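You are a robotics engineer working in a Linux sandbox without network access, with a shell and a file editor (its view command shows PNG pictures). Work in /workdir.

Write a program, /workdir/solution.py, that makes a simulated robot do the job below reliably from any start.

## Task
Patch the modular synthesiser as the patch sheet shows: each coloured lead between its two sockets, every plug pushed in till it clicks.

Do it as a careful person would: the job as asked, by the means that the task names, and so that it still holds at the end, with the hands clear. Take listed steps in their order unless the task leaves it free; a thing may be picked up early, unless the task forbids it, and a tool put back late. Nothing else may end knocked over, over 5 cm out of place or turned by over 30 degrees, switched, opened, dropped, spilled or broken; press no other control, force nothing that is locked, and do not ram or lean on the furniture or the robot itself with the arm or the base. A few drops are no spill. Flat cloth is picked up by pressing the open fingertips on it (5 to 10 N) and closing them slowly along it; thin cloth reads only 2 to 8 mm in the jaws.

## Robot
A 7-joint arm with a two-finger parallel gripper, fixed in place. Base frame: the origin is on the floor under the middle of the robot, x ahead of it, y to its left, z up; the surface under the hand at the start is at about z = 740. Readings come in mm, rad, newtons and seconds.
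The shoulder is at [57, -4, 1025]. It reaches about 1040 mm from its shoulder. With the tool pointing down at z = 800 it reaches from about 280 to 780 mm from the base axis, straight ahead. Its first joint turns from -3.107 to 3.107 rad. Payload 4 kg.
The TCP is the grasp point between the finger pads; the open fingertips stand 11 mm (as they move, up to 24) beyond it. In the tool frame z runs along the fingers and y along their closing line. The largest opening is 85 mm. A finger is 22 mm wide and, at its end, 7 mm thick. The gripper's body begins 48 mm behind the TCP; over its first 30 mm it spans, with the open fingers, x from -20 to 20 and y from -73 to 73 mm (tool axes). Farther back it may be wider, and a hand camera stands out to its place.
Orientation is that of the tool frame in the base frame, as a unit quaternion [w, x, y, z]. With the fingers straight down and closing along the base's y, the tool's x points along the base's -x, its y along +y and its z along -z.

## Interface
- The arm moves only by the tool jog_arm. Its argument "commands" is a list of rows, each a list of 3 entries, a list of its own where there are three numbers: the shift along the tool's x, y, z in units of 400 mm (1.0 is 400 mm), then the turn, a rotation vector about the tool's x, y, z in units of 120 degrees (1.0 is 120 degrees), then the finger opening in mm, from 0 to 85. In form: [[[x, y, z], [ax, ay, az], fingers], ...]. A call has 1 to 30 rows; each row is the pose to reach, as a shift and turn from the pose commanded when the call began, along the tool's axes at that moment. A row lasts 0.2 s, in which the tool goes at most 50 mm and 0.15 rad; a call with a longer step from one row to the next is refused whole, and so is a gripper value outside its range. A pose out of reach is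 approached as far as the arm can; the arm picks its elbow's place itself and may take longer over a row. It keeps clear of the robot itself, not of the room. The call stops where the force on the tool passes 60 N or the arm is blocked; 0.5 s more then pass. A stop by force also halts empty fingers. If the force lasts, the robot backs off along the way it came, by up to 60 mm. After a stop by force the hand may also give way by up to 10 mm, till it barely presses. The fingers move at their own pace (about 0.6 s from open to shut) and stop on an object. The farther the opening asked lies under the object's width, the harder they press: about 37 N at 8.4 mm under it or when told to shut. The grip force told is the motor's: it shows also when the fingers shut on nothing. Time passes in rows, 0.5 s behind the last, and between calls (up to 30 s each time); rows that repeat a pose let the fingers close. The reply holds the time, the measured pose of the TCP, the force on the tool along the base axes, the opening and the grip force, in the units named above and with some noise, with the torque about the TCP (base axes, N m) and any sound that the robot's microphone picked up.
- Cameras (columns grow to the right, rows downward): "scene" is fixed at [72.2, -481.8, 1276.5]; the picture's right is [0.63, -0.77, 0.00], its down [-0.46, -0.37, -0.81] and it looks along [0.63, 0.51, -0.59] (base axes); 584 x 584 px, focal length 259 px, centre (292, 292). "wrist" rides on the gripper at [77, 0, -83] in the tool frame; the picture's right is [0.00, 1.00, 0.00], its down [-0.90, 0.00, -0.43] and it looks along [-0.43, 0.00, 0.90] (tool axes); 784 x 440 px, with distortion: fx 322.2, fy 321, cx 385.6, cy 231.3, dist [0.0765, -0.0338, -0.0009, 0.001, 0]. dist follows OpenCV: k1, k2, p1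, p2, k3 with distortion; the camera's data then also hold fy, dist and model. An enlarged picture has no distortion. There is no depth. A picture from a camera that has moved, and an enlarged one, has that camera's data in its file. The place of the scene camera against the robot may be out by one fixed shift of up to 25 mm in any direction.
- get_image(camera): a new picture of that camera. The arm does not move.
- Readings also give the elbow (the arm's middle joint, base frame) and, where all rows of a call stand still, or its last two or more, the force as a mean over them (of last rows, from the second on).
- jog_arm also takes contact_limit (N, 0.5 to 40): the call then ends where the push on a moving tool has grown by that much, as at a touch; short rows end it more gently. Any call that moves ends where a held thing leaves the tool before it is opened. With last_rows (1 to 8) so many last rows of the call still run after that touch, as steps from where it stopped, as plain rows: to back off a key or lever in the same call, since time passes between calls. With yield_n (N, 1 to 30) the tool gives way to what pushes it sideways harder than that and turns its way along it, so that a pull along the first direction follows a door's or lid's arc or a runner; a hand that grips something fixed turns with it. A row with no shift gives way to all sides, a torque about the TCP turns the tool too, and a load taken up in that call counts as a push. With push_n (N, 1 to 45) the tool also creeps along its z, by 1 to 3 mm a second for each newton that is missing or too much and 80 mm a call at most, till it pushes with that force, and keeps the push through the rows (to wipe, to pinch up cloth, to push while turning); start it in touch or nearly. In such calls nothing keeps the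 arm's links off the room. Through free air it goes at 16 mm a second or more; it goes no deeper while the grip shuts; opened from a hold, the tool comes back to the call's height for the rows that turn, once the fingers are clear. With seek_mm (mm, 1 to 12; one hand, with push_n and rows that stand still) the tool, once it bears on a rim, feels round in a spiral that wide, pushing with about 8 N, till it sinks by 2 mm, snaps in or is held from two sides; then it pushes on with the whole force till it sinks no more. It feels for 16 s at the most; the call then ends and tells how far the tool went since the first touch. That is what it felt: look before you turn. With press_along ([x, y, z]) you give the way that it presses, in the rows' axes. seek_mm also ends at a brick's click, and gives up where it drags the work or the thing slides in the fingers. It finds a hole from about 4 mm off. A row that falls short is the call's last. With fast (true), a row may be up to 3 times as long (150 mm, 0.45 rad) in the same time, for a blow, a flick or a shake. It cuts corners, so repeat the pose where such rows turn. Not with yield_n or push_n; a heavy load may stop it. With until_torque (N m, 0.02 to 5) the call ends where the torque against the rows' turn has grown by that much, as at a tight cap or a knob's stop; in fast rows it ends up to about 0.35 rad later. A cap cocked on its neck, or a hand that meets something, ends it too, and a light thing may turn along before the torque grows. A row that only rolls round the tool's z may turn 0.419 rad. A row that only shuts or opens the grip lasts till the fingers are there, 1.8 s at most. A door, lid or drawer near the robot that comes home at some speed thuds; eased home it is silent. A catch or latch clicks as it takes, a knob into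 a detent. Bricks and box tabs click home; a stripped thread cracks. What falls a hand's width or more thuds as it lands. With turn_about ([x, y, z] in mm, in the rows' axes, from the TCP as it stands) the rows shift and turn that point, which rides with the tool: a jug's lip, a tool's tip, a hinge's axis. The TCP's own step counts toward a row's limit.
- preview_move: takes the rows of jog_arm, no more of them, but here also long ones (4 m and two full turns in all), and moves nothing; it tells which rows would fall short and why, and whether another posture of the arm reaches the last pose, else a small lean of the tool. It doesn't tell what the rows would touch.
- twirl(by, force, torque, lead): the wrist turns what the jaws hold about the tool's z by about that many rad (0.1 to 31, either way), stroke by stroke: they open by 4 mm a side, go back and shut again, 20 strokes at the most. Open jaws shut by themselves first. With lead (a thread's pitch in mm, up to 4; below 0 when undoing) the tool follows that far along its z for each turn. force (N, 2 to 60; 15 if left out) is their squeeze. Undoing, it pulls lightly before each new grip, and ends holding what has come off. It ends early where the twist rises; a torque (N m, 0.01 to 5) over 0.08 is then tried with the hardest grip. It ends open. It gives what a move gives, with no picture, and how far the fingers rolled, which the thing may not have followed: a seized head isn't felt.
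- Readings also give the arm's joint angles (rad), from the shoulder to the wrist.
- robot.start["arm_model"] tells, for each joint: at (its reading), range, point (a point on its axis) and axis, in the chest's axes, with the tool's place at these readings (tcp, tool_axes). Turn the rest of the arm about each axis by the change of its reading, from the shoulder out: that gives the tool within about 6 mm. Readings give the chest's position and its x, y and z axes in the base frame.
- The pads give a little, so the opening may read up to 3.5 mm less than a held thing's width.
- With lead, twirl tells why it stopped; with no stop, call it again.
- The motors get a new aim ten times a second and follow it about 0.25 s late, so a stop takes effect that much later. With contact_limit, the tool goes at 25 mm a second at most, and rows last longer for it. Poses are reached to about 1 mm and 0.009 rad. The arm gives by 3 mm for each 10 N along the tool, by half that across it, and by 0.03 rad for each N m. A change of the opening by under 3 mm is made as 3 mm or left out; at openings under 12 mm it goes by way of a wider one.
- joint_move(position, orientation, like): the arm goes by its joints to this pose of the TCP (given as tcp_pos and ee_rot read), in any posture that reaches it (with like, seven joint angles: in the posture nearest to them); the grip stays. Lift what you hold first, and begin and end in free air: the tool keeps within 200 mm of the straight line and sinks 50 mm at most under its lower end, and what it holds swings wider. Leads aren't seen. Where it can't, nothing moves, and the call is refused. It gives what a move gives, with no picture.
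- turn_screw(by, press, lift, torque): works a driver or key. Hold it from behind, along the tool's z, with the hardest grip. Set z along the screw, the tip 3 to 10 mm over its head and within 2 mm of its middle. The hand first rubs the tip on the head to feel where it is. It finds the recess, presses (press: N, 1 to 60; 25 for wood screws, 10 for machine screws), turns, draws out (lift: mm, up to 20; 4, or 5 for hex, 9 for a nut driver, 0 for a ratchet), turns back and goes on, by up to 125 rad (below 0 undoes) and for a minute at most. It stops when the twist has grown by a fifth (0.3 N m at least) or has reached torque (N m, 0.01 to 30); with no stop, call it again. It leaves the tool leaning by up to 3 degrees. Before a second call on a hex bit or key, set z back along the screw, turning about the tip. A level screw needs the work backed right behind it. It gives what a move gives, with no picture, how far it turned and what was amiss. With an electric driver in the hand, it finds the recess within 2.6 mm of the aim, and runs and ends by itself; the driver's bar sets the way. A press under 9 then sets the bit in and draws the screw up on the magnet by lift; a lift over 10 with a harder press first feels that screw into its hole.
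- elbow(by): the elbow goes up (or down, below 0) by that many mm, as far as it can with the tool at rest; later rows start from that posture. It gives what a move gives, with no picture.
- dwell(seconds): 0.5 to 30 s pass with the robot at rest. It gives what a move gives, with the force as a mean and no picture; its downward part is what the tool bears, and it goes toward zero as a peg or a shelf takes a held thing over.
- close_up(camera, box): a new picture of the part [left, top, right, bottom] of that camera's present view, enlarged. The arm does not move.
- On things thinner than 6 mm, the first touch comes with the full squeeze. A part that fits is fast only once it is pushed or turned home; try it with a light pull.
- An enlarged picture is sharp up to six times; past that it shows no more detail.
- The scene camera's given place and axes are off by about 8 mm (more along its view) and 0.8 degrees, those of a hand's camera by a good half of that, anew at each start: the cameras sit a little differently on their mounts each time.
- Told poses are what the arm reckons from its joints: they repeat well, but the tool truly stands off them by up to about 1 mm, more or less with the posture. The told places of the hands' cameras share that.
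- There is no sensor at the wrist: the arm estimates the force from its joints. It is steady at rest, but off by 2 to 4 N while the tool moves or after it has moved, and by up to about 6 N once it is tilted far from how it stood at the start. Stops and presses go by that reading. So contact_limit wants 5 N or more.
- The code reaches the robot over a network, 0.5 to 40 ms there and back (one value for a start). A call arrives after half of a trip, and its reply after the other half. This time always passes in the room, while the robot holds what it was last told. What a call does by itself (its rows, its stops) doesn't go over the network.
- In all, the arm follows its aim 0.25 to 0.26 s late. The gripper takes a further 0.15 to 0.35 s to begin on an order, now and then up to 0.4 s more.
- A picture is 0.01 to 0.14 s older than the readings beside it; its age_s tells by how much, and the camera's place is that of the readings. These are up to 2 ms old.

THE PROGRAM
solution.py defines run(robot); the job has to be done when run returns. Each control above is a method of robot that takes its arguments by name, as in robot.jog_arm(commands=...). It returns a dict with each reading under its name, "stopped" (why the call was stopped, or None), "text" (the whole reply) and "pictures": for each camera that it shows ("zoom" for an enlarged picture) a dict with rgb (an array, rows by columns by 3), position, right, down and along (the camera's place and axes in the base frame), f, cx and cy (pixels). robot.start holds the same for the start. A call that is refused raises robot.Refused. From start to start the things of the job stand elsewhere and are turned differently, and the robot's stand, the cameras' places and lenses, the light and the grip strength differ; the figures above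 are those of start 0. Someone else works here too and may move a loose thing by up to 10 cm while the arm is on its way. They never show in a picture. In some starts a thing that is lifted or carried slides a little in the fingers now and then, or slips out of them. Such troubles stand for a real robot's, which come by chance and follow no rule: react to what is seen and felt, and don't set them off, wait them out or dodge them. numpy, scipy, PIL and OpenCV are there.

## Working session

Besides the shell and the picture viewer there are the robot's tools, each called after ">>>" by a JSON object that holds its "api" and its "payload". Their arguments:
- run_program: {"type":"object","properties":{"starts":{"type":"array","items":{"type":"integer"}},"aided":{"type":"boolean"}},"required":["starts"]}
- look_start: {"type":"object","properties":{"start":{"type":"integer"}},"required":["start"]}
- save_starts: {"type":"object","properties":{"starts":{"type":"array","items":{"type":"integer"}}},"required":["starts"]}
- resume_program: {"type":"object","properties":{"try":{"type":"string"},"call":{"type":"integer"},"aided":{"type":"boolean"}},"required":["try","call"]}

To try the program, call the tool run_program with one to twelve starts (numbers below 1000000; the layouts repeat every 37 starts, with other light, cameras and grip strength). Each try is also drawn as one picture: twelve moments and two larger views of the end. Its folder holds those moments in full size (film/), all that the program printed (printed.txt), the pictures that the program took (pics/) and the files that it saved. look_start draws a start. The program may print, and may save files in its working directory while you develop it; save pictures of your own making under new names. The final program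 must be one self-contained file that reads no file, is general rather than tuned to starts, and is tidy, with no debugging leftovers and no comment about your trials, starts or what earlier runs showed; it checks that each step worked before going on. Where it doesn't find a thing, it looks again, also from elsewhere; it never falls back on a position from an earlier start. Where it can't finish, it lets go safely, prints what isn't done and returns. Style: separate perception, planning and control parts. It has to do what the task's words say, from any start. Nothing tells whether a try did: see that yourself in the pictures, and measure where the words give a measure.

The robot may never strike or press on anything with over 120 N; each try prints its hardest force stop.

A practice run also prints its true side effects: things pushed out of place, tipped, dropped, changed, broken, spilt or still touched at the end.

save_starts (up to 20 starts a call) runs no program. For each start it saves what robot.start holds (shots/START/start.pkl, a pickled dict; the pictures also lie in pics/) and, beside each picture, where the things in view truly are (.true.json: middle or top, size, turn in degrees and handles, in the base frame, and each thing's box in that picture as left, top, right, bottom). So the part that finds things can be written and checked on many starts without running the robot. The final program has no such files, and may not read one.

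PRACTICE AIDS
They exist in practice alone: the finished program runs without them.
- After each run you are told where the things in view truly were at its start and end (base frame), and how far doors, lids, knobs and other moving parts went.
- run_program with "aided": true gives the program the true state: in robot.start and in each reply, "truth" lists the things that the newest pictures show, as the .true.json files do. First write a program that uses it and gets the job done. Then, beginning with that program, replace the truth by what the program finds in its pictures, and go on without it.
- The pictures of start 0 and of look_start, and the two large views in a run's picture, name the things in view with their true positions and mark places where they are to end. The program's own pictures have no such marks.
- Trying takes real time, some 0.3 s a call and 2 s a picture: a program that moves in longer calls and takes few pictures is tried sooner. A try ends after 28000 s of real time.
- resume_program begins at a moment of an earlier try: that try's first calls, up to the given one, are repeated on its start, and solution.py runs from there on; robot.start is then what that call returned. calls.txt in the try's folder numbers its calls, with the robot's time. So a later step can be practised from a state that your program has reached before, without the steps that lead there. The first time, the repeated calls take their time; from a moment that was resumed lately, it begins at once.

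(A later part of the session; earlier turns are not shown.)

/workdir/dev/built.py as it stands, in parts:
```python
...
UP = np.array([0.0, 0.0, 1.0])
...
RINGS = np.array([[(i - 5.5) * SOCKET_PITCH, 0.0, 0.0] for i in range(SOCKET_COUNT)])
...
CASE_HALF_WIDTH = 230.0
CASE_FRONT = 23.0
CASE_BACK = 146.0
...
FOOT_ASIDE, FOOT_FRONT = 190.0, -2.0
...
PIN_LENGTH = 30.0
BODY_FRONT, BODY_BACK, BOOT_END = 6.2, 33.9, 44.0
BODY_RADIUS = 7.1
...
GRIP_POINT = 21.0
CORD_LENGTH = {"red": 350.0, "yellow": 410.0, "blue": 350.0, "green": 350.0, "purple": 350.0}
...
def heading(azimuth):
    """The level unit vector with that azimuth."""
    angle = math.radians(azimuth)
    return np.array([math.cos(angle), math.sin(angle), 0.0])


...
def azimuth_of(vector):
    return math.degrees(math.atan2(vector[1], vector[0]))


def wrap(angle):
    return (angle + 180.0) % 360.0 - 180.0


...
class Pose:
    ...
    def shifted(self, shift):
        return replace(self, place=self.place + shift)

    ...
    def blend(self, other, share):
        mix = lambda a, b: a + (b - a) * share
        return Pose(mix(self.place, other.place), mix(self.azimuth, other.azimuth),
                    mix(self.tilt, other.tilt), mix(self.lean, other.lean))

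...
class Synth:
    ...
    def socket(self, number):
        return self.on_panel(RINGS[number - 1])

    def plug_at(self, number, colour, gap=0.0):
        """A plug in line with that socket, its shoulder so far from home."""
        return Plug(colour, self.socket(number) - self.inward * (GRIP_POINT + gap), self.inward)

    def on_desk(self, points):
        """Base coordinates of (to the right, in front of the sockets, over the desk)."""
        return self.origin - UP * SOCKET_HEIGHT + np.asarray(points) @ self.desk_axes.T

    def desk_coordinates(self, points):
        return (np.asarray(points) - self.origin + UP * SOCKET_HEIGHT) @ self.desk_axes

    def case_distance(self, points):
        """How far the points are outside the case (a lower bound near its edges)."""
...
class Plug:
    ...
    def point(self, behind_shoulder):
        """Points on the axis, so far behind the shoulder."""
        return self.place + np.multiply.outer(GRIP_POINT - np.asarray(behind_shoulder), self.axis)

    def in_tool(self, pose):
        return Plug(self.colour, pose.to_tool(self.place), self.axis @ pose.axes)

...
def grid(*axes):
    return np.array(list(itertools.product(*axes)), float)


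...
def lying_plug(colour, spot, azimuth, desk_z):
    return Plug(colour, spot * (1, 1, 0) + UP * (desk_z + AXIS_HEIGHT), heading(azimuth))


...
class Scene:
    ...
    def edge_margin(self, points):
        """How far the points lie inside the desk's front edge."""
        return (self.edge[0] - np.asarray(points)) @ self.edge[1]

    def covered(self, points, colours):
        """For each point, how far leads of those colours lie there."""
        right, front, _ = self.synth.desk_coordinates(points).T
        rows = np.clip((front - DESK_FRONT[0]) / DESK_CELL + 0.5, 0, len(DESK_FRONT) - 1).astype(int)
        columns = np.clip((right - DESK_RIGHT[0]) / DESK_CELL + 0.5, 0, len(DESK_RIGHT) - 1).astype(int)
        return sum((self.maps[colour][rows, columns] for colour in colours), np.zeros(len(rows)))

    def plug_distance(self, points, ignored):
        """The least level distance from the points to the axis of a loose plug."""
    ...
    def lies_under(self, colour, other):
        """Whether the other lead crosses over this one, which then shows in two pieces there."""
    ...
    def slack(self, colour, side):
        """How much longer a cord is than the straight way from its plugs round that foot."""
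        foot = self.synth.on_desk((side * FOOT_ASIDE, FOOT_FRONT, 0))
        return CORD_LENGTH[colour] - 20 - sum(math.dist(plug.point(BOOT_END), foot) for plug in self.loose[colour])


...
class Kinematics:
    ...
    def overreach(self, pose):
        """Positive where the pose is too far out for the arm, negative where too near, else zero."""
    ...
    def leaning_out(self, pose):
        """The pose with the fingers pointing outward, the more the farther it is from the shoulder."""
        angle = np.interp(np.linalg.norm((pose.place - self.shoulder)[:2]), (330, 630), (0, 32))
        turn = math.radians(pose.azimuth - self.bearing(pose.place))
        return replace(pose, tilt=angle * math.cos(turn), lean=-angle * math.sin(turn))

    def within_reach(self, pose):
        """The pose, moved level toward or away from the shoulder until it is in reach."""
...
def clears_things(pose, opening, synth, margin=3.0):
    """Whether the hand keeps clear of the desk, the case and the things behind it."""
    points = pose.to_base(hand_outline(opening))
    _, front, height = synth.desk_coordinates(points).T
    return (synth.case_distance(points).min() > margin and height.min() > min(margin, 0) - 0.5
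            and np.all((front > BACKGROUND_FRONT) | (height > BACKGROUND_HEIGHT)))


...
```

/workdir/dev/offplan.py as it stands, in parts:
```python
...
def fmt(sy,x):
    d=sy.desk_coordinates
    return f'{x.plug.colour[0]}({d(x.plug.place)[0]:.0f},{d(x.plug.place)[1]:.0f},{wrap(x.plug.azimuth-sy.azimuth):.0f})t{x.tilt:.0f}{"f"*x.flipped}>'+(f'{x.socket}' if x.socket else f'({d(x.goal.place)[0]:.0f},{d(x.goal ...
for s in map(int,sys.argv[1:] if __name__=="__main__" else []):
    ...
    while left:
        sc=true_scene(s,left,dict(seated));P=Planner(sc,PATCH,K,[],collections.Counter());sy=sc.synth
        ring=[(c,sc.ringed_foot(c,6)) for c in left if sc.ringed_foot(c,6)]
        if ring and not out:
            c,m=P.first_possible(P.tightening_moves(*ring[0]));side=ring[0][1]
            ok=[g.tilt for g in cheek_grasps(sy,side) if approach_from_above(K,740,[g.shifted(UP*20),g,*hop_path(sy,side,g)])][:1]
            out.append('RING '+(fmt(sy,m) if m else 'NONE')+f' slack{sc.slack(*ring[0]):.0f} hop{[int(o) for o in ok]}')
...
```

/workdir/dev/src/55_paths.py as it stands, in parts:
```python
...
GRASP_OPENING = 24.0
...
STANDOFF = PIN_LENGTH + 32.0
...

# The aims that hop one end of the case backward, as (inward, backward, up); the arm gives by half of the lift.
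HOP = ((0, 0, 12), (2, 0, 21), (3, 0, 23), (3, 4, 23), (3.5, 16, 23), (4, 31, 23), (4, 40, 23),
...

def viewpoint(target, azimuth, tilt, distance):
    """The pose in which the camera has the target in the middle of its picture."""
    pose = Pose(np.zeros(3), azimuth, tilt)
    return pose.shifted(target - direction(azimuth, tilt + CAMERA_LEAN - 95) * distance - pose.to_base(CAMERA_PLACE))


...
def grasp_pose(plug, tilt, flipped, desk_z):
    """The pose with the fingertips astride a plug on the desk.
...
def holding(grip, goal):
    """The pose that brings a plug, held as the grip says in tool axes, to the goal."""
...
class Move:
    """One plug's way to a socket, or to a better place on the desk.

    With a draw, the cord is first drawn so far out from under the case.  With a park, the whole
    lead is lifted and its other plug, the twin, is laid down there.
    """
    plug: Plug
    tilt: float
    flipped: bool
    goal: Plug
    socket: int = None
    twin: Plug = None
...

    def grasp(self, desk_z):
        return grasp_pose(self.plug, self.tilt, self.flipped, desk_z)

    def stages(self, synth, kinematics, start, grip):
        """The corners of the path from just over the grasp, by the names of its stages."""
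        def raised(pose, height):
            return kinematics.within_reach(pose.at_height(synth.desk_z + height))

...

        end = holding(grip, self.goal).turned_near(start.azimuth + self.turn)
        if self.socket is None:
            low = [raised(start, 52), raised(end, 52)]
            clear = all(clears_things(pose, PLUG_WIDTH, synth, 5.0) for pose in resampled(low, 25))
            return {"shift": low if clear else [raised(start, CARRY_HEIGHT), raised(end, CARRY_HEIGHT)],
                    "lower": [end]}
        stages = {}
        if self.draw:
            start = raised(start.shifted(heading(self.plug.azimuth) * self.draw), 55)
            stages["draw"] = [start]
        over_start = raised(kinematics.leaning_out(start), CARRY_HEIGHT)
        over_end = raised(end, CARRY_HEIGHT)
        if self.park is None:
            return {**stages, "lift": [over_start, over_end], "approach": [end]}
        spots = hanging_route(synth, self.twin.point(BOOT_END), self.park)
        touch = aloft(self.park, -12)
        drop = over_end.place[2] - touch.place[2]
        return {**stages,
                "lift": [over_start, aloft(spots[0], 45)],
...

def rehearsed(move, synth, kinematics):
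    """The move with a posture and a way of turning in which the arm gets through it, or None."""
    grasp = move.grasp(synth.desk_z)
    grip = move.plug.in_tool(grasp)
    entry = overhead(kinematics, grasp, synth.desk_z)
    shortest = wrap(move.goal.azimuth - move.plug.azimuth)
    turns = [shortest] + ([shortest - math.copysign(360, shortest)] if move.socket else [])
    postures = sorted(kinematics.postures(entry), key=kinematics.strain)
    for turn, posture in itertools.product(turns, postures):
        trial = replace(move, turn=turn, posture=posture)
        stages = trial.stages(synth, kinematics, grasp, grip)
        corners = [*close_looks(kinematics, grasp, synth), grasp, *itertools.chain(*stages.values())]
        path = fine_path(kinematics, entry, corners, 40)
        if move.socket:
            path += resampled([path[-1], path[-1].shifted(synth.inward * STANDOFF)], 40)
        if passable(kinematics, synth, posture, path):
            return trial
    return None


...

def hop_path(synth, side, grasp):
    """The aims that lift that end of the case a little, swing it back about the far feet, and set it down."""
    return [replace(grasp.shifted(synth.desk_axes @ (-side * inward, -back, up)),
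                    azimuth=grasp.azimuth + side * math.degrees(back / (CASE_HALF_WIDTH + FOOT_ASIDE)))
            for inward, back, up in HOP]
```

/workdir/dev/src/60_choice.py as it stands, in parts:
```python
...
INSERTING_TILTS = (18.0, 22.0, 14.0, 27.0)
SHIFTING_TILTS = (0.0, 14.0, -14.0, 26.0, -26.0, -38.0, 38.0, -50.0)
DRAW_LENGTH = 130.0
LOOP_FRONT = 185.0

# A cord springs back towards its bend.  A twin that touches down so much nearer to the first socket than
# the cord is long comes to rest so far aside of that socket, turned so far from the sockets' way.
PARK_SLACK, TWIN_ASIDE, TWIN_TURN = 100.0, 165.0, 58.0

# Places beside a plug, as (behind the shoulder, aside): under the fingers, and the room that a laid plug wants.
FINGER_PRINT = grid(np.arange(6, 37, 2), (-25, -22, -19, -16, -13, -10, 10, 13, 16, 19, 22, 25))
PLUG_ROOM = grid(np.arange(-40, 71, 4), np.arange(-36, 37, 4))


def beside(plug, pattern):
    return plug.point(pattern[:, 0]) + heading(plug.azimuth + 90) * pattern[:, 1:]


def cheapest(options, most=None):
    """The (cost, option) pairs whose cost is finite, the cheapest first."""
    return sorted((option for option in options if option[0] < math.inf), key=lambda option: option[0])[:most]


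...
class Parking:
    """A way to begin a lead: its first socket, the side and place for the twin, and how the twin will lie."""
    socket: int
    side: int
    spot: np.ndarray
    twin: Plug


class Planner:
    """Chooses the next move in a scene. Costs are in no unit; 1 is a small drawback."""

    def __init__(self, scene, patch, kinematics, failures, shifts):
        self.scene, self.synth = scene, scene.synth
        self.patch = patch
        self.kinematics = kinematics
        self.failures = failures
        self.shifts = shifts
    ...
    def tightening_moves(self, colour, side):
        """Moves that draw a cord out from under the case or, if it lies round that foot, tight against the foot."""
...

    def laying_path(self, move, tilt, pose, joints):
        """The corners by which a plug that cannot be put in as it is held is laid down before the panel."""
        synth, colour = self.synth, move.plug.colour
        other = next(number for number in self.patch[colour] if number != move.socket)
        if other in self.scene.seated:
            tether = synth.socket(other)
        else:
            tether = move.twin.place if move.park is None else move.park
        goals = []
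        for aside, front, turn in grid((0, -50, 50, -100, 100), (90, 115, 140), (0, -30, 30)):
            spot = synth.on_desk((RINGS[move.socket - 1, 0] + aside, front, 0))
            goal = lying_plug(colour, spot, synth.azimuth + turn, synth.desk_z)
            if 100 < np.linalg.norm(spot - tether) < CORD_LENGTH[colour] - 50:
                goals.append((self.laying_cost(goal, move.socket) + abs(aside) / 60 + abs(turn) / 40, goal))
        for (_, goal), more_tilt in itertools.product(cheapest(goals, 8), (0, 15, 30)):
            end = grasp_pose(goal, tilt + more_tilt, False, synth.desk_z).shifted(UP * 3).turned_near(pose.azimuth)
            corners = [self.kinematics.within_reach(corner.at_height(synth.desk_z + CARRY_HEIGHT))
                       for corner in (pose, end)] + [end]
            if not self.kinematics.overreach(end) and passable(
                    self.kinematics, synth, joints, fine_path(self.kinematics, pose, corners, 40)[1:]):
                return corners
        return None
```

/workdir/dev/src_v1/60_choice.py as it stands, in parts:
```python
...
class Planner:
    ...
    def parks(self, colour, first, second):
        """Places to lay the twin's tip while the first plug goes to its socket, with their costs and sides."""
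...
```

View /workdir/dev/o.png

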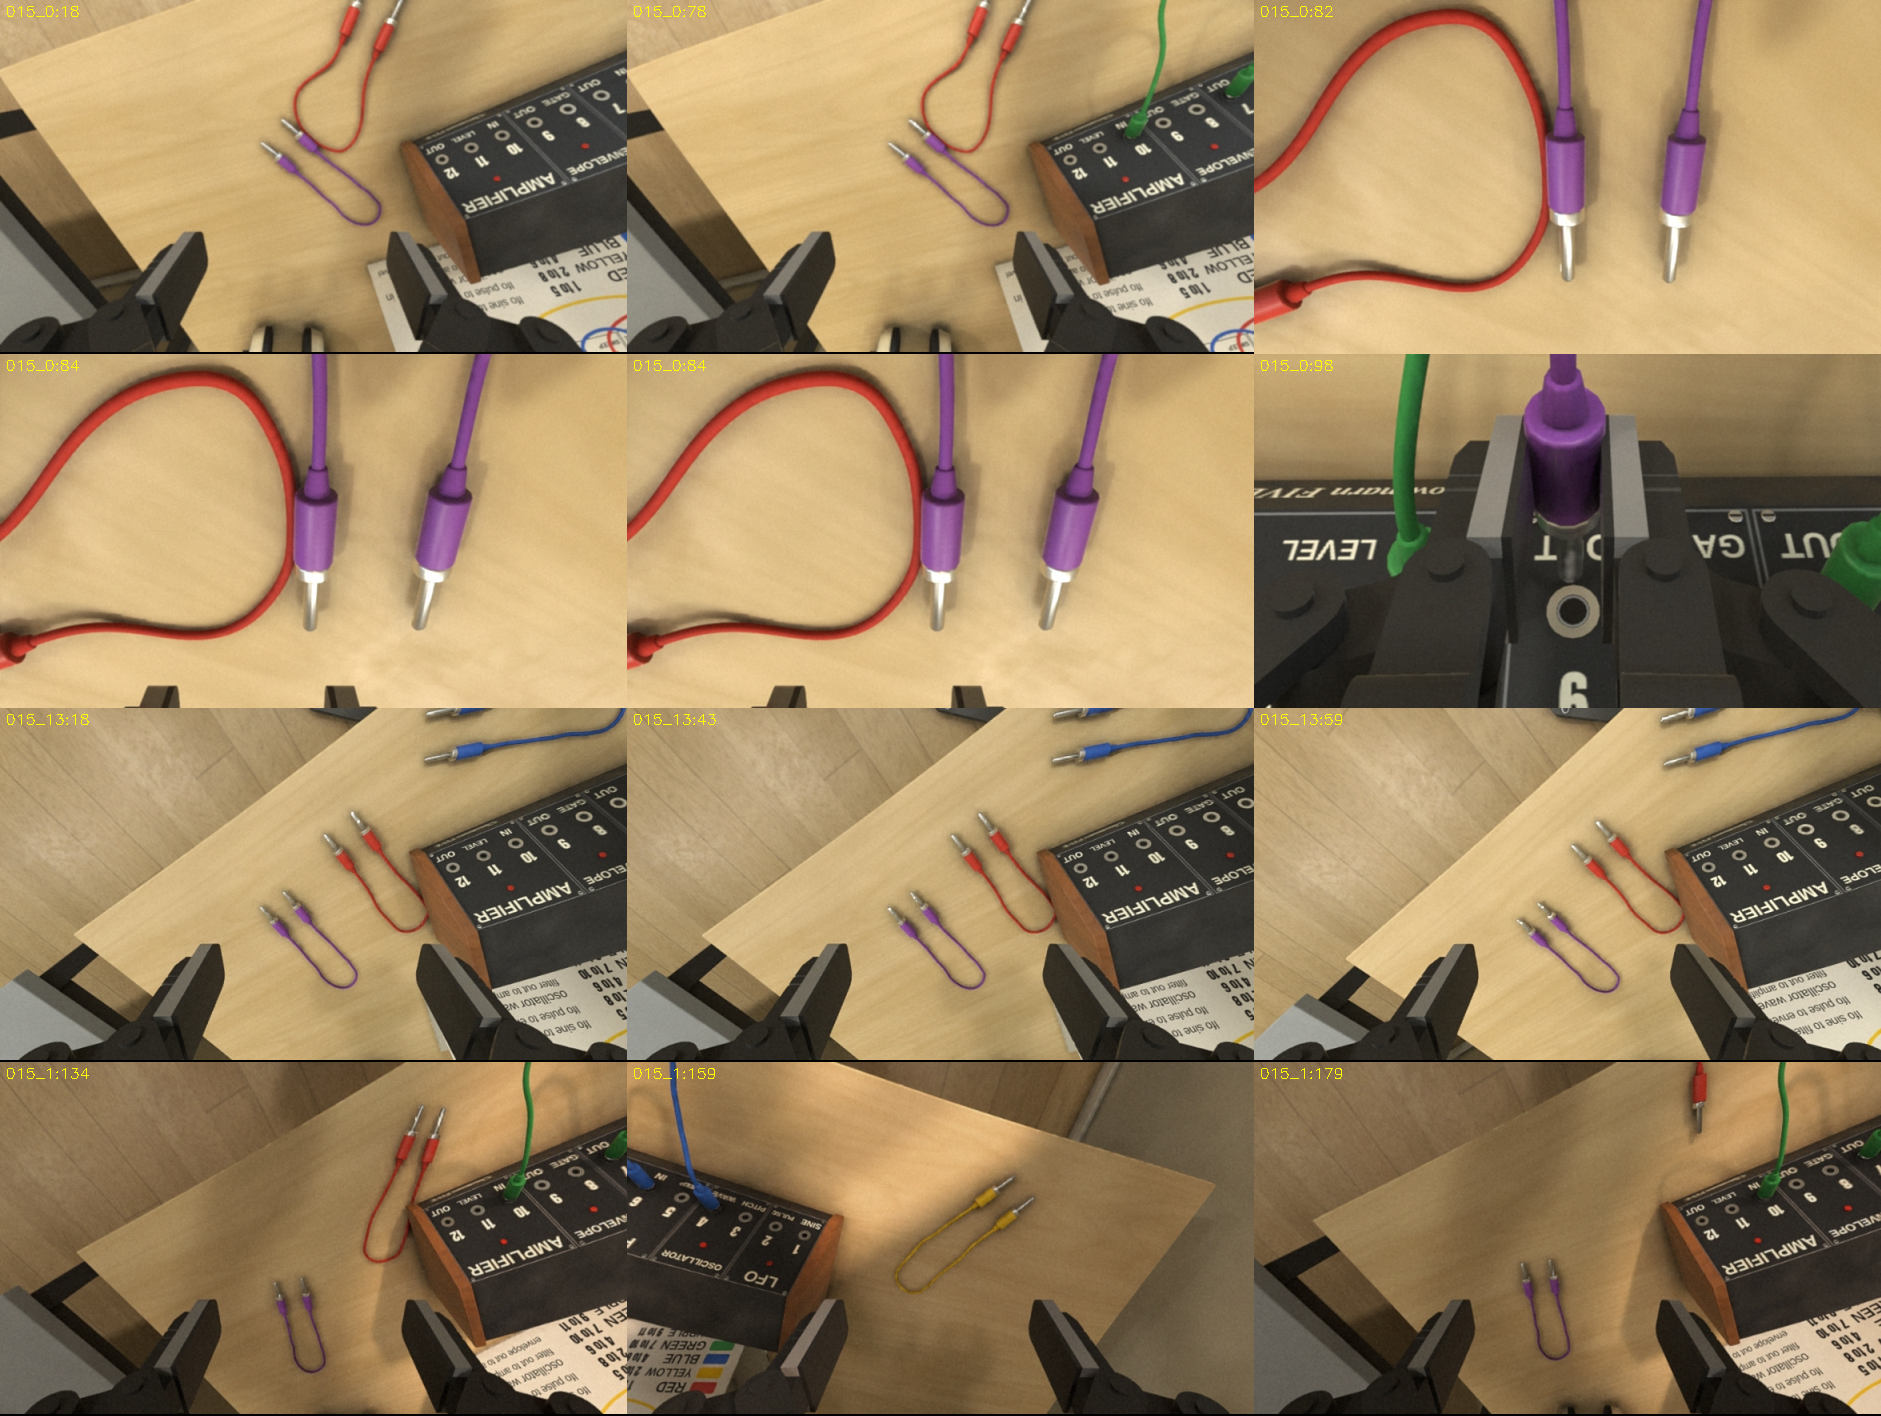

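```bash
cd /workdir/dev; python - <<'E'
def sub(f,a,b):
    s=open(f).read();assert s.count(a)==1,(f,a,s.count(a));open(f,'w').write(s.replace(a,b))
def between(f,a,b,new):
    s=open(f).read();i=s.index(a);j=s.index(b,i) if b else len(s);open(f,'w').write(s[:i]+new+s[j:])
f='src/55_paths.py'
between(f,'# The aims that hop','\n\ndef viewpoint','''# The aims that hop one end of the case backward, as (inward, share of the way back, up).
HOP = ((0, 0, 14), (2, 0, 25), (3, 0, 29), (3.5, 0.1, 29), (4, 0.4, 29), (4, 0.78, 29), (4, 1, 28),
       (4, 1, 22), (2, 1, 13), (1, 1, 5), (1, 1, 0))
''')
between(f,'def hop_path',None,'''def hop_path(synth, side, grasp, length):
    """The aims that lift that end of the case a little, swing it back about the far feet, and set it down."""
    return [replace(grasp.shifted(synth.desk_axes @ (-side * inward, -share * length, up)),
                    azimuth=grasp.azimuth + side * math.degrees(share * length / (CASE_HALF_WIDTH + FOOT_ASIDE)))
            for inward, share, up in HOP]
''')
between(f,'    With a draw, the cord','    def grasp(','''    With a draw, the plug first goes there, to pull its cord out from under the case.  With a park, the
    whole lead is lifted and its other plug, the twin, is laid down there.  The hand turns by the turn.
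    """
    plug: Plug
    tilt: float
    flipped: bool
    goal: Plug
    turn: float
    socket: int = None
    twin: Plug = None
    park: np.ndarray = None
    draw: np.ndarray = None
    posture: np.ndarray = None

''')
sub(f,'''        if self.draw:
            start = raised(start.shifted(heading(self.plug.azimuth) * self.draw), 55)
            stages["draw"] = [start]
''','''        if self.draw is not None:
            far = kinematics.leaning_out(replace(start, place=self.draw)).blend(replace(start, place=self.draw), 0.5)
            stages["draw"] = [raised(start, 55), kinematics.within_reach(far)]
            start = stages["draw"][-1]
''')
sub(f,'''    shortest = wrap(move.goal.azimuth - move.plug.azimuth)
    turns = [shortest] + ([shortest - math.copysign(360, shortest)] if move.socket else [])
''','''    turns = [move.turn] + ([] if move.park is None else [move.turn - math.copysign(360, move.turn)])
''')
sub(f,'''def rehearsed(move, synth, kinematics):
    """The move with a posture and a way of turning in which the arm gets through it, or None."""''','''def rehearsed(move, synth, kinematics):
    """The move with a posture in which the arm gets through it, or None; a hanging lead may turn either way."""''')

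f='src/60_choice.py'
between(f,'DRAW_LENGTH','def beside','''LOOP_FRONT = 185.0
SHIFT_COST, BEND_COST = 3.5, 4.0

# A cord springs back towards its bend.  A twin that touches down so much nearer to the first socket than
# the cord is long comes to rest so far aside of that socket, turned so far from the sockets' way.
PARK_SLACK, TWIN_ASIDE, TWIN_TURN = 100.0, 185.0, 66.0

# Places beside a plug, as (behind the shoulder, aside): between the jaws, under the fingers, and the room
# that a laid plug wants.
JAW_PRINT = grid(np.arange(6, 33, 2), (-12, -10, -8, 8, 10, 12))
FINGER_PRINT = grid(np.arange(6, 37, 2), (-25, -22, -19, -16, -13, -10, 10, 13, 16, 19, 22, 25))
PLUG_ROOM = grid(np.arange(-40, 71, 4), np.arange(-36, 37, 4))


''')
between(f,'class Planner','    def laying_path','''def bend_side(plug, twin):
    """The side (1 right, -1 left) to which the cord bends, as seen along the plug."""
    return math.copysign(1, (twin.place - plug.place) @ heading(plug.azimuth - 90))


class Planner:
    """Chooses the next move in a scene. Costs are in no unit; 1 is a small drawback."""

    def __init__(self, scene, patch, kinematics, history):
        self.scene, self.synth = scene, scene.synth
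        self.patch = patch
        self.kinematics = kinematics
        self.history = history
        self.waiting = frozenset(colour for colour in patch if len(self.free_sockets(colour)) == 2)
        for name in ("inserting_tilts", "parkings", "lead_cost", "first_cost", "order_cost"):
            setattr(self, name, functools.lru_cache(maxsize=None)(getattr(self, name)))

    def free_sockets(self, colour):
        return [number for number in self.patch[colour] if number not in self.scene.seated]

    def pairs(self, colour):
        """Each loose plug of that lead, with the other one (or itself, where there is none)."""
        plugs = self.scene.loose[colour]
        return list(zip(plugs, plugs[::-1]))

    # ---- single plugs

    def can_grasp(self, plug, tilt, flipped=False, margin=5.0):
        pose = grasp_pose(plug, tilt, flipped, self.synth.desk_z)
        return (not self.kinematics.overreach(pose) and not self.kinematics.overreach(pose.shifted(UP * 30))
                and clears_things(pose, GRASP_OPENING, self.synth, margin))

    def inserting_tilts(self, colour, number):
        """The tilts with which a plug may be taken off the desk for that socket, with some reach to spare."""
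        def reaches(tilt):
            grip = level.in_tool(grasp_pose(level, tilt, False, 0))
            return not any(self.kinematics.overreach(holding(grip, self.synth.plug_at(number, colour, gap)))
                           for gap in (-12, STANDOFF))

        level = lying_plug(colour, np.zeros(3), 0, 0)
        return sorted(filter(reaches, INSERTING_TILTS), key=lambda tilt: not reaches(tilt - 3))

    def grasping_tilts(self, plug, number):
        return [tilt for tilt in self.inserting_tilts(plug.colour, number) if self.can_grasp(plug, tilt)]

    def last_moves(self, plug, number):
        """The moves of a lead's second plug to its socket, turning it so that the cord does not wind round it."""
        first = next(other for other in self.patch[plug.colour] if other != number)
        side = math.copysign(90, self.synth.desk_coordinates(plug.place)[0] - RINGS[first - 1, 0])
        turn = side + wrap(self.synth.azimuth - plug.azimuth - side)
        goal = self.synth.plug_at(number, plug.colour, STANDOFF)
        return [Move(plug, tilt, False, goal, turn, number) for tilt in self.grasping_tilts(plug, number)[:3]]

    def gets_home(self, plug, number):
        return any(rehearsed(move, self.synth, self.kinematics) for move in self.last_moves(plug, number)[:2])

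    def lying_there(self, colour, waiting):
        """The other leads that lie as they were seen, once only these are still waiting."""
        return [other for other in self.patch if other != colour and (other in waiting or other not in self.waiting)]

    def grasp_cost(self, plug, waiting):
        """For what lies between the jaws and under the fingers."""
        others = self.lying_there(plug.colour, waiting)
        points = beside(plug, FINGER_PRINT)
        return (0.5 * max(0.0, BODY_RADIUS + 1 - self.scene.plug_distance(points, [plug]))
                + 20 * self.scene.covered(points, others).mean()
                + 30 * self.scene.covered(beside(plug, JAW_PRINT), others).mean())

    def resting_cost(self, plug, number):
        """For a plug that is to be laid there and picked up again for that socket, other leads apart."""
        ends = plug.point([-PIN_LENGTH, BOOT_END])
        edge, case = self.scene.edge_margin(ends).min(), self.synth.case_distance(ends).min()
        if edge < 10 or case < 25:
            return math.inf
        strays = [lying_plug(plug.colour, plug.place + heading(way) * 25, plug.azimuth + turn, self.synth.desk_z)
                  for way, turn in ((0, 20), (90, -20), (180, -20), (270, 20))]
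        awkward = sum(not self.grasping_tilts(stray, number) for stray in strays)
        return max(0.0, 55 - edge) / 10 + max(0.0, 55 - case) / 15 + 1.2 * awkward

    def crowding_cost(self, colour, room, waiting):
        """For laying a plug in that room, among leads of which these are still on the desk and the rest fitted."""
        right, front, _ = self.synth.desk_coordinates(room).T
        cost = 25 * self.scene.covered(room, self.lying_there(colour, waiting)).mean()
        for other in set(self.patch) - {colour} - waiting:
            low, high = sorted(RINGS[np.array(self.patch[other]) - 1, 0])
            cost += 12 * np.mean((right > low - 15) & (right < high + 15) & (front < LOOP_FRONT))
        return cost

    def laying_cost(self, plug, number):
        return self.resting_cost(plug, number) + self.crowding_cost(plug.colour, beside(plug, PLUG_ROOM), self.waiting)

    # ---- the order of the leads

    def parkings(self, colour):
        """The ways to lay that lead's twin, with their costs."""
        synth, options = self.synth, []
        for (first, second), side in itertools.product(itertools.permutations(self.patch[colour]), (1, -1)):
            right = RINGS[first - 1, 0]
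            touch = right + side * (CORD_LENGTH[colour] - PARK_SLACK)
            front = np.clip(self.scene.edge_margin(synth.on_desk((touch, 0, 0))) - 75, 50, 100)
            twin = lying_plug(colour, synth.on_desk((right + side * TWIN_ASIDE, 42 + 0.75 * front, 0)),
                              synth.azimuth - side * TWIN_TURN, synth.desk_z)
            room = synth.on_desk(grid(np.linspace(right + side * (TWIN_ASIDE - 65), touch + side * 15, 40),
                                      front + np.arange(-30, 61, 4), (0,)))
            cost = (min(self.resting_cost(twin, second), 12.0) + 2.5 * (not self.gets_home(twin, second))
                    + 3.0 * (side * (second - first) < 0) + 6.0 * self.history.parks[first, side])
            options.append((cost, Parking(first, side, synth.on_desk((touch, front, 0)), room)))
        return options

    def parking_costs(self, colour, bend, waiting):
        """The ways to lay the twin among those leads; it lies best on the side to which the cord bends."""
        return [(cost + self.crowding_cost(colour, parking.room, waiting) + BEND_COST * (parking.side != bend), parking)
                for cost, parking in self.parkings(colour)]

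    def lead_cost(self, colour, other):
        """For fitting a lead while the other is on the desk: for lifting it from under that, or burying that."""
        low, high = sorted(RINGS[np.array(self.patch[colour]) - 1, 0])
        loop = self.synth.on_desk(grid(np.arange(low - 15, high + 16, 3), np.arange(30, LOOP_FRONT, 3), (0,)))
        return min(self.scene.covered(loop, [other]).sum() / 25, 6.0) + 8.0 * self.scene.lies_under(colour, other)

    def first_cost(self, colour, waiting):
        """The cost of fitting the waiting leads, this one first and the rest in their best order."""
        rest = waiting - {colour}
        own = min((cost + self.grasp_cost(plug, rest) + SHIFT_COST * (not self.grasping_tilts(plug, parking.socket))
                   for plug, twin in self.pairs(colour)
                   for cost, parking in self.parking_costs(colour, bend_side(plug, twin), rest)), default=0.0)
        return own + sum(self.lead_cost(colour, other) for other in rest) + self.order_cost(rest)

    def order_cost(self, waiting):
        return min((self.first_cost(colour, waiting) for colour in waiting), default=0.0)

    def lead_order(self):
        """The leads that are not yet fitted: those that are begun, then the rest by their cost."""
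        begun = [colour for colour in self.patch if len(self.free_sockets(colour)) == 1]
        failed = [plug.colour for plug in self.history.failures[-4:]]
        return begun + sorted(self.waiting, key=lambda colour: (
            self.first_cost(colour, self.waiting) + 3.0 * max(0, failed.count(colour) - 1), colour))

    # ---- moves

    def draws(self, twin):
        """The places, the best first, to which a plug may be drawn to get its cord out from under the case."""
        entries = self.scene.entries(twin.colour)
        if not entries:
            return [None]
        middle = np.mean(entries, axis=0)
        core = np.clip(middle, (70 - CASE_HALF_WIDTH, 70 - CASE_BACK, 0), (CASE_HALF_WIDTH - 70, CASE_FRONT - 70, 0))
        outward = azimuth_of(self.synth.desk_axes @ (middle - core))
        return [twin.point(BOOT_END) + heading(outward + turn) * CORD_LENGTH[twin.colour] * share + UP * 110
                for share, turn in ((0.8, 0), (0.8, -25), (0.8, 25), (0.55, 0))]

    def first_moves(self, plug, twin, bend):
        """The moves that begin a lead with that plug, with their costs."""
        turn, draws = wrap(self.synth.azimuth - plug.azimuth), self.draws(twin)
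        for cost, parking in self.parking_costs(plug.colour, bend, self.waiting):
            goal = self.synth.plug_at(parking.socket, plug.colour, STANDOFF)
            for (i, tilt), (j, draw) in itertools.product(enumerate(self.grasping_tilts(plug, parking.socket)[:2]),
                                                          enumerate(draws)):
                yield cost + 0.5 * (i + j), Move(plug, tilt, False, goal, turn, parking.socket, twin, parking.spot, draw)

    def inserting_moves(self, plug, twin, bend):
        """The moves of a plug straight to a socket, with their costs."""
        sockets = self.free_sockets(plug.colour)
        if len(sockets) == 2:
            return list(self.first_moves(plug, twin, bend))
        return [(0.3 * i + max(0.0, abs(move.turn) - 130) / 15, move)
                for i, move in enumerate(self.last_moves(plug, sockets[0]))]

    def moves_to(self, plug, goals):
        """Moves of the plug to these (cost, goal) on the desk, with their costs."""
        number = self.free_sockets(plug.colour)[0]
        grasps = [(tilt, flipped) for tilt in SHIFTING_TILTS for flipped in (False, True)
                  if self.can_grasp(plug, tilt, flipped)]
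        goals = [(cost, goal) for cost, goal in goals if grasps and self.scene.edge_margin(goal.place) > 30
                 and self.scene.plug_distance(goal.point([-PIN_LENGTH, 0, GRIP_POINT, BOOT_END]), [plug]) > 32]
        for cost, goal in cheapest((cost + self.laying_cost(goal, number), goal) for cost, goal in goals):
            usable = itertools.islice((grasp for grasp in grasps if self.can_grasp(goal, *grasp)), 3)
            yield [(cost + 0.5 * rank, Move(plug, tilt, flipped, goal, wrap(goal.azimuth - plug.azimuth)))
                   for rank, (tilt, flipped) in enumerate(usable)]

    def shifting_goals(self, plug):
        """Places near a plug at which it could be picked up for a socket, with their costs."""
        colour = plug.colour
        anchors = [self.synth.socket(number) for number in self.patch[colour] if number in self.scene.seated]
        for distance, way, turn in grid((60, 110, 160, 230), np.arange(0, 360, 30), (0, -40, 40, -80, 80)):
            goal = lying_plug(colour, plug.place + heading(way) * distance, plug.azimuth + turn, self.synth.desk_z)
            tethered = all(np.linalg.norm(goal.point(BOOT_END) - anchor) < CORD_LENGTH[colour] - 60 for anchor in anchors)
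            if tethered and self.can_grasp(goal, INSERTING_TILTS[1]):
                yield SHIFT_COST + 2.5 * self.history.shifts[colour] + (distance - 60) / 60 + abs(turn) / 50, goal

    def best_shift(self, plug, twin, bound):
        """The move to a better place that costs least with the move to a socket after it, if under the bound."""
        best, bend, found = (bound, None), bend_side(plug, twin), 0
        for moves in itertools.islice(self.moves_to(plug, self.shifting_goals(plug)), 50):
            if moves and moves[0][0] < best[0] and found < 6:
                goal = moves[0][1].goal
                sequel, _ = self.first_possible(self.inserting_moves(goal, twin, bend), best[0] - moves[0][0], 4)
                cost, move = self.first_possible(moves, best[0] - sequel)
                if move:
                    best, found = (cost + sequel, move), found + 1
        return best if best[1] else (math.inf, None)

    def tightening_move(self, colour, side):
        """A move that draws a cord out from under the case or, if it lies round that foot, tight against the foot."""
        foot = self.synth.on_desk((side * FOOT_ASIDE, FOOT_FRONT, 0))
        wanted = self.scene.slack(colour, side) + 25
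        moves = []
        for plug, twin in self.pairs(colour):
            way = azimuth_of(plug.place - foot)
            apart = math.copysign(1, wrap(way - azimuth_of(twin.place - foot)))
            length = np.linalg.norm((plug.place - foot)[:2])
            goals = [(swing / 25 + 8 * (1 - share) + self.grasp_cost(plug, self.waiting),
                      lying_plug(colour, foot + heading(way + apart * swing) * (length + wanted * share),
                                 way + apart * swing * turn, self.synth.desk_z))
                     for swing, share, turn in grid(np.arange(0, 91, 10), (1, 0.75, 0.5), (1, 0.5))]
            moves += itertools.chain(*itertools.islice(self.moves_to(plug, goals), 10))
        return self.first_possible(moves)[1]

    def first_possible(self, moves, bound=math.inf, most=24):
        """The cheapest of the moves under the bound that the arm gets through, with its cost."""
        for cost, move in cheapest(moves, most):
            move = rehearsed(move, self.synth, self.kinematics) if cost < bound else None
            if move:
                return cost, move
        return math.inf, None

    def best_move(self, colour):
        """The best move of a plug of that lead, or None."""
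        options = []
        for plug, twin in self.pairs(colour):
            failures = sum(np.linalg.norm(failed.place - plug.place) < 20 for failed in self.history.failures)
            own = self.grasp_cost(plug, self.waiting) + 2.0 * failures
            cost, move = self.first_possible(self.inserting_moves(plug, twin, bend_side(plug, twin)))
            options.append((own + cost + 2.0 * failures, move, own, plug, twin))
        best = min((option[:2] for option in options), key=lambda option: option[0], default=(math.inf, None))
        for _, _, own, plug, twin in options:
            if best[0] > own + SHIFT_COST:
                cost, shift = self.best_shift(plug, twin, best[0] - own)
                best = (own + cost, shift) if shift else best
        return best[1]

    def next_move(self):
        """The best move, or None."""
        return next(filter(None, map(self.best_move, self.lead_order())), None)

''')
sub(f,'''    """A way to begin a lead: its first socket, the side and place for the twin, and how the twin will lie."""
    socket: int
    side: int
    spot: np.ndarray
    twin: Plug


''','''    """A way to begin a lead: its first socket, and the side, place and room for the twin."""
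    socket: int
    side: int
    spot: np.ndarray
    room: np.ndarray


class History:
    """What has been tried: the plugs whose move failed, the shifts of each lead, and the parkings by socket and side."""

    def __init__(self):
        self.failures = []
        self.shifts = collections.Counter()
        self.parks = collections.Counter()


''')
sub(f,'''        if other in self.scene.seated:
            tether = synth.socket(other)
        else:
            tether = move.twin.place if move.park is None else move.park
''','''        tether = synth.socket(other) if move.park is None else move.park
''')
s=open('offplan.py').read()
s=s.replace("collections.Counter())","History())").replace(",K,[],History()",",K,History()").replace("(f'd{x.draw:.0f}' if x.draw else '')","('' if x.draw is None else 'd')").replace("c,m=P.first_possible(P.tightening_moves(*ring[0]))","m=P.tightening_move(*ring[0])").replace("hop_path(sy,side,g)","hop_path(sy,side,g,46)")
open('offplan.py','w').write(s)
E
(python offplan.py $(seq 0 2 36) > a.txt &  python offplan.py $(seq 1 2 35) > b.txt; wait); cat a.txt b.txt | cut -c1-230
```

```text
0 b(-54,127,-109)t18>4R/-251 g(-171,114,154)t18>7Rd/-154 y(-459,5,160)t0>(-497,51)/-80 r(245,193,134)t18>5R/-134 p(351,80,-158)t18>9R/-202 [16s]
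2 b(-49,162,-118)t18>6L/118 y(-438,171,178)t0>(-210,203)/0 r(304,73,-170)t18>5Rd/170 g(-303,168,-160)t18>7R/160 p(431,4,-137)t18>9R/-223 [6s]
4 b(160,154,-104)t18>4R/104 g(-335,155,-168)t18>7L/168 y(-443,44,-176)t14f>(-288,86)/0 r(323,162,166)t18>5R/-166 p(455,52,-138)t18>9R/-222 [26s]
6 b(29,122,-88)t18>6L/88 r(267,101,171)t18>5L/189 y(-425,13,142)t22>2R/218 p(425,-44,-146)t18>9R/-214 [4s]
8 b(71,177,-100)t18>4R/100 g(-244,157,-169)t18>7R/169 y(-396,201,-146)t0>(-286,201)/0 r(318,66,-152)t18>5Ld/152 p(466,28,168)t18>9R/-168 [5s]
10 b(136,122,-89)t18>4R/89 g(-181,93,-147)t14>7Rd/-213 p(466,116,144)t14>9R/-144 y(-431,75,179)t18>8L/181 r(351,15,-158)t18>5R/-202 [42s]
12 b(54,170,-83)t27>6L/83 r(201,154,159)t27>5Rd/-159 y(-426,25,167)t14f>(-280,91)/-80 g(-332,-48,166)t14f>(-321,62)/-80 p(358,220,154)t27>9R/-154 [15s]
14 RING r(184,112,-178)t14>(175,278)/-5 slack141 hop[0] b(35,115,-77)t18>6L/77 r(184,112,-178)t18>5Ld/178 y(-428,37,164)t0>(-371,54)/0 g(-274,-36,153)t14f>(-354,39)/-40 p(428,-55,-147)t18>9R/-213 [9s]
16 b(136,85,-66)t18>4R/66 g(-181,163,159)t18>7Rd/201 y(-392,158,176)t14f>(-163,178)/-40 r(247,106,170)t18>5L/190 p(410,-68,-137)t18>9R/137 [8s]
18 RING g(-246,133,155)t0>(-354,177)/-17 slack72 hop[0] b(92,97,-70)t14>4R/70 g(-246,133,155)t18>7Ld/205 r(243,103,-165)t14>5Ld/165 p(437,65,-162)t18>9R/-198 y(-424,86,-150)t18>2L/150 [9s]
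20 p(486,-39,163)t18>11L/197 g(-153,188,177)t18>10Ld/183 b(81,173,-45)t18>6L/45 y(-415,173,165)t18>8L/195 r(279,94,-180)t18>5L/180 [8s]
22 b(181,102,-78)t18>4R/78 g(-258,81,170)t0>(-297,35)/40 y(-394,30,-171)t18>8L/171 r(236,214,171)t18>5Rd/-171 p(465,214,151)t18>9R/-151 [37s]
24 b(103,193,-73)t26f>(173,109)/-40 r(310,56,-171)t18>1Rd/-189 g(-358,-41,161)t18>7L/199 y(-476,29,152)t18>2L/208 p(465,81,148)t18>9R/-148 [32s]
26 b(-8,83,-79)t22>4R/-281 g(-265,201,176)t27>7Ld/184 y(-482,90,-174)t0>(-328,135)/0 r(283,125,143)t0>(325,168)/-40 p(434,98,164)t14f>(355,174)/40 [39s]
28 RING r(206,114,-147)t0>(231,287)/-25 slack150 hop[0] b(68,98,-101)t18>6Ld/101 g(-239,118,147)t18>7Ld/213 y(-422,6,-173)t14>8L/173 r(206,114,-147)t18>5Ld/147 p(462,53,176)t18>9R/-176 [8s]
30 b(168,150,-67)t0>(129,104)/0 g(-111,163,-172)t18>7Rd/172 p(365,138,-168)t18>9R/-192 y(-418,167,176)t18>8L/184 r(324,41,-164)t18>5Ld/164 [7s]
32 b(24,147,-72)t18>6L/72 r(304,-67,-179)t22>5L/179 y(-395,94,159)t18>2R/201 g(-260,39,-177)t14f>(-269,98)/0 p(427,70,156)t18>9R/-156 [5s]
1 b(-2,94,-115)t18>4Rd/115 y(-425,117,152)t14>2R/208 g(-188,100,-163)t14>7Rd/163 r(220,109,148)t18>5Ld/212 p(475,-61,167)t0>(493,-3)/40 [7s]
3 RING g(-198,139,165)t0>(-205,259)/12 slack96 hop[9] b(54,163,-135)t22>4R/-225 g(-242,126,165)t22>7Ld/195 r(238,186,142)t22>5R/-142 p(410,152,139)t0>(320,215)/0 y(-414,38,146)t22>2L/214 [23s]
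5 b(89,190,-90)t18>6L/90 r(202,159,-144)t18>5Ld/144 y(-374,84,160)t18>2R/200 g(-283,27,-175)t0>(-285,87)/0 p(423,133,-161)t18>9R/-199 [6s]
7 b(-12,169,-74)t18>6L/74 r(124,142,-179)t18>5Ld/179 SKIP yellow g(-355,78,177)t18>7L/183 y(-388,-28,147)t14f>(-313,53)/-80 p(425,25,157)t0>(392,130)/0 [19s]
9 b(96,135,-94)t18>6L/94 r(308,-49,-167)t0>(326,9)/0 y(-424,78,168)t18>2L/192 g(-313,8,-173)t0>(-326,66)/0 p(424,-11,-143)t18>9R/-217 [7s]
11 RING g(-168,118,-172)t0>(-142,260)/2 slack119 hop[16] b(31,190,-108)t18>4R/108 g(-123,112,-172)t18>7Rd/172 r(333,81,153)t18>5L/207 y(-380,180,161)t18>2L/199 p(479,127,-172)t18>9R/-188 [7s]
13 RING g(-232,146,174)t0>(-335,199)/-30 slack69 hop[0] b(123,158,-105)t18>6L/105 g(-232,146,174)t18>7Ld/186 r(316,47,-165)t18>1Rd/-195 p(457,-17,-169)t18>9R/-191 y(-422,109,167)t18>2L/193 [27s]
15 RING g(-220,133,162)t0>(-246,249)/5 slack93 hop[0] b(-50,98,-49)t18>4R/49 g(-220,133,162)t18>7Rd/198 p(407,8,-143)t18>9R/-217 y(-454,131,176)t18>8L/184 r(324,15,172)t18>5R/-172 [33s]
17 b(-3,166,-122)t18>4R/-238 r(201,213,178)t18>5Ld/-178 y(-459,5,173)t14>2L/187 SKIP green p(373,154,148)t14>9R/-148 NONE green [42s]
19 RING g(-151,95,-175)t0>(93,90)/67 slack168 hop[9] b(86,131,-113)t18>4R/113 g(-197,99,-175)t0>(-257,98)/0 y(-396,160,-173)t18>8L/173 r(286,78,-166)t18>5Ld/166 p(454,56,155)t0>(423,108)/0 [8s]
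21 g(-333,183,166)t18>10L/194 b(-51,111,-104)t18>6Ld/104 r(307,185,152)t18>5R/-152 p(410,49,-179)t18>9R/-181 y(-493,143,-154)t18>2L/154 [17s]
23 RING g(-208,169,-169)t0>(-214,231)/-17 slack37 hop[9] b(0,120,-106)t18>4R/106 g(-208,169,-169)t18>7Ld/169 y(-423,121,146)t18>8L/214 r(317,213,161)t18>5R/-161 p(458,83,149)t0>(436,139)/80 [30s]
25 b(10,133,-106)t18>6L/106 g(-272,112,-179)t18>7Ld/179 p(463,81,165)t18>9R/-165 r(307,50,173)t18>1R/-173 y(-420,-1,159)t18>2L/201 [38s]
27 RING g(-255,109,138)t14>(-238,267)/32 slack120 hop[0] b(39,160,-142)t18>4Rd/-218 g(-288,77,138)t0>(-317,24)/-80 y(-446,34,166)t18>8L/194 r(174,215,132)t18>5R/-132 p(407,179,155)t14>9R/-155 [37s]
29 RING g(-254,78,143)t0>(-473,-44)/-61 slack159 hop[0] b(79,157,-94)t18>4R/-266 g(-217,106,143)t18>7Rd/-143 r(238,250,-174)t18>5R/-186 p(401,224,-177)t18>9R/-183 y(-446,38,-176)t18>2L/176 [19s]
31 RING r(191,108,178)t0>(-68,95)/-67 slack141 hop[0] b(8,143,-83)t18>4R/83 g(-134,163,-153)t18>7Rd/153 y(-440,213,-152)t18>8L/152 r(191,108,178)t14>5Ld/182 p(449,48,159)t18>9R/-159 [6s]
33 b(138,144,-82)t27>4R/-278 g(-316,122,165)t18>7Ld/195 y(-371,25,176)t18>8L/184 r(350,54,-161)t18>5L/161 p(478,51,-147)t18>9R/-213 [7s]
35 b(43,84,-75)t18>4R/75 g(-268,143,-169)t18>7Ld/169 r(269,74,168)t18>1Rd/-168 p(489,-7,-163)t18>9R/-197 y(-440,73,-176)t18>2L/176 [27s]/workdir/dev/built.py:1589: RuntimeWarning: invalid value encountered in scalar subtract
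  cost, move = self.first_possible(moves, best[0] - sequel)
/workdir/dev/built.py:1589: RuntimeWarning: invalid value encountered in scalar subtract
  cost, move = self.first_possible(moves, best[0] - sequel)
```

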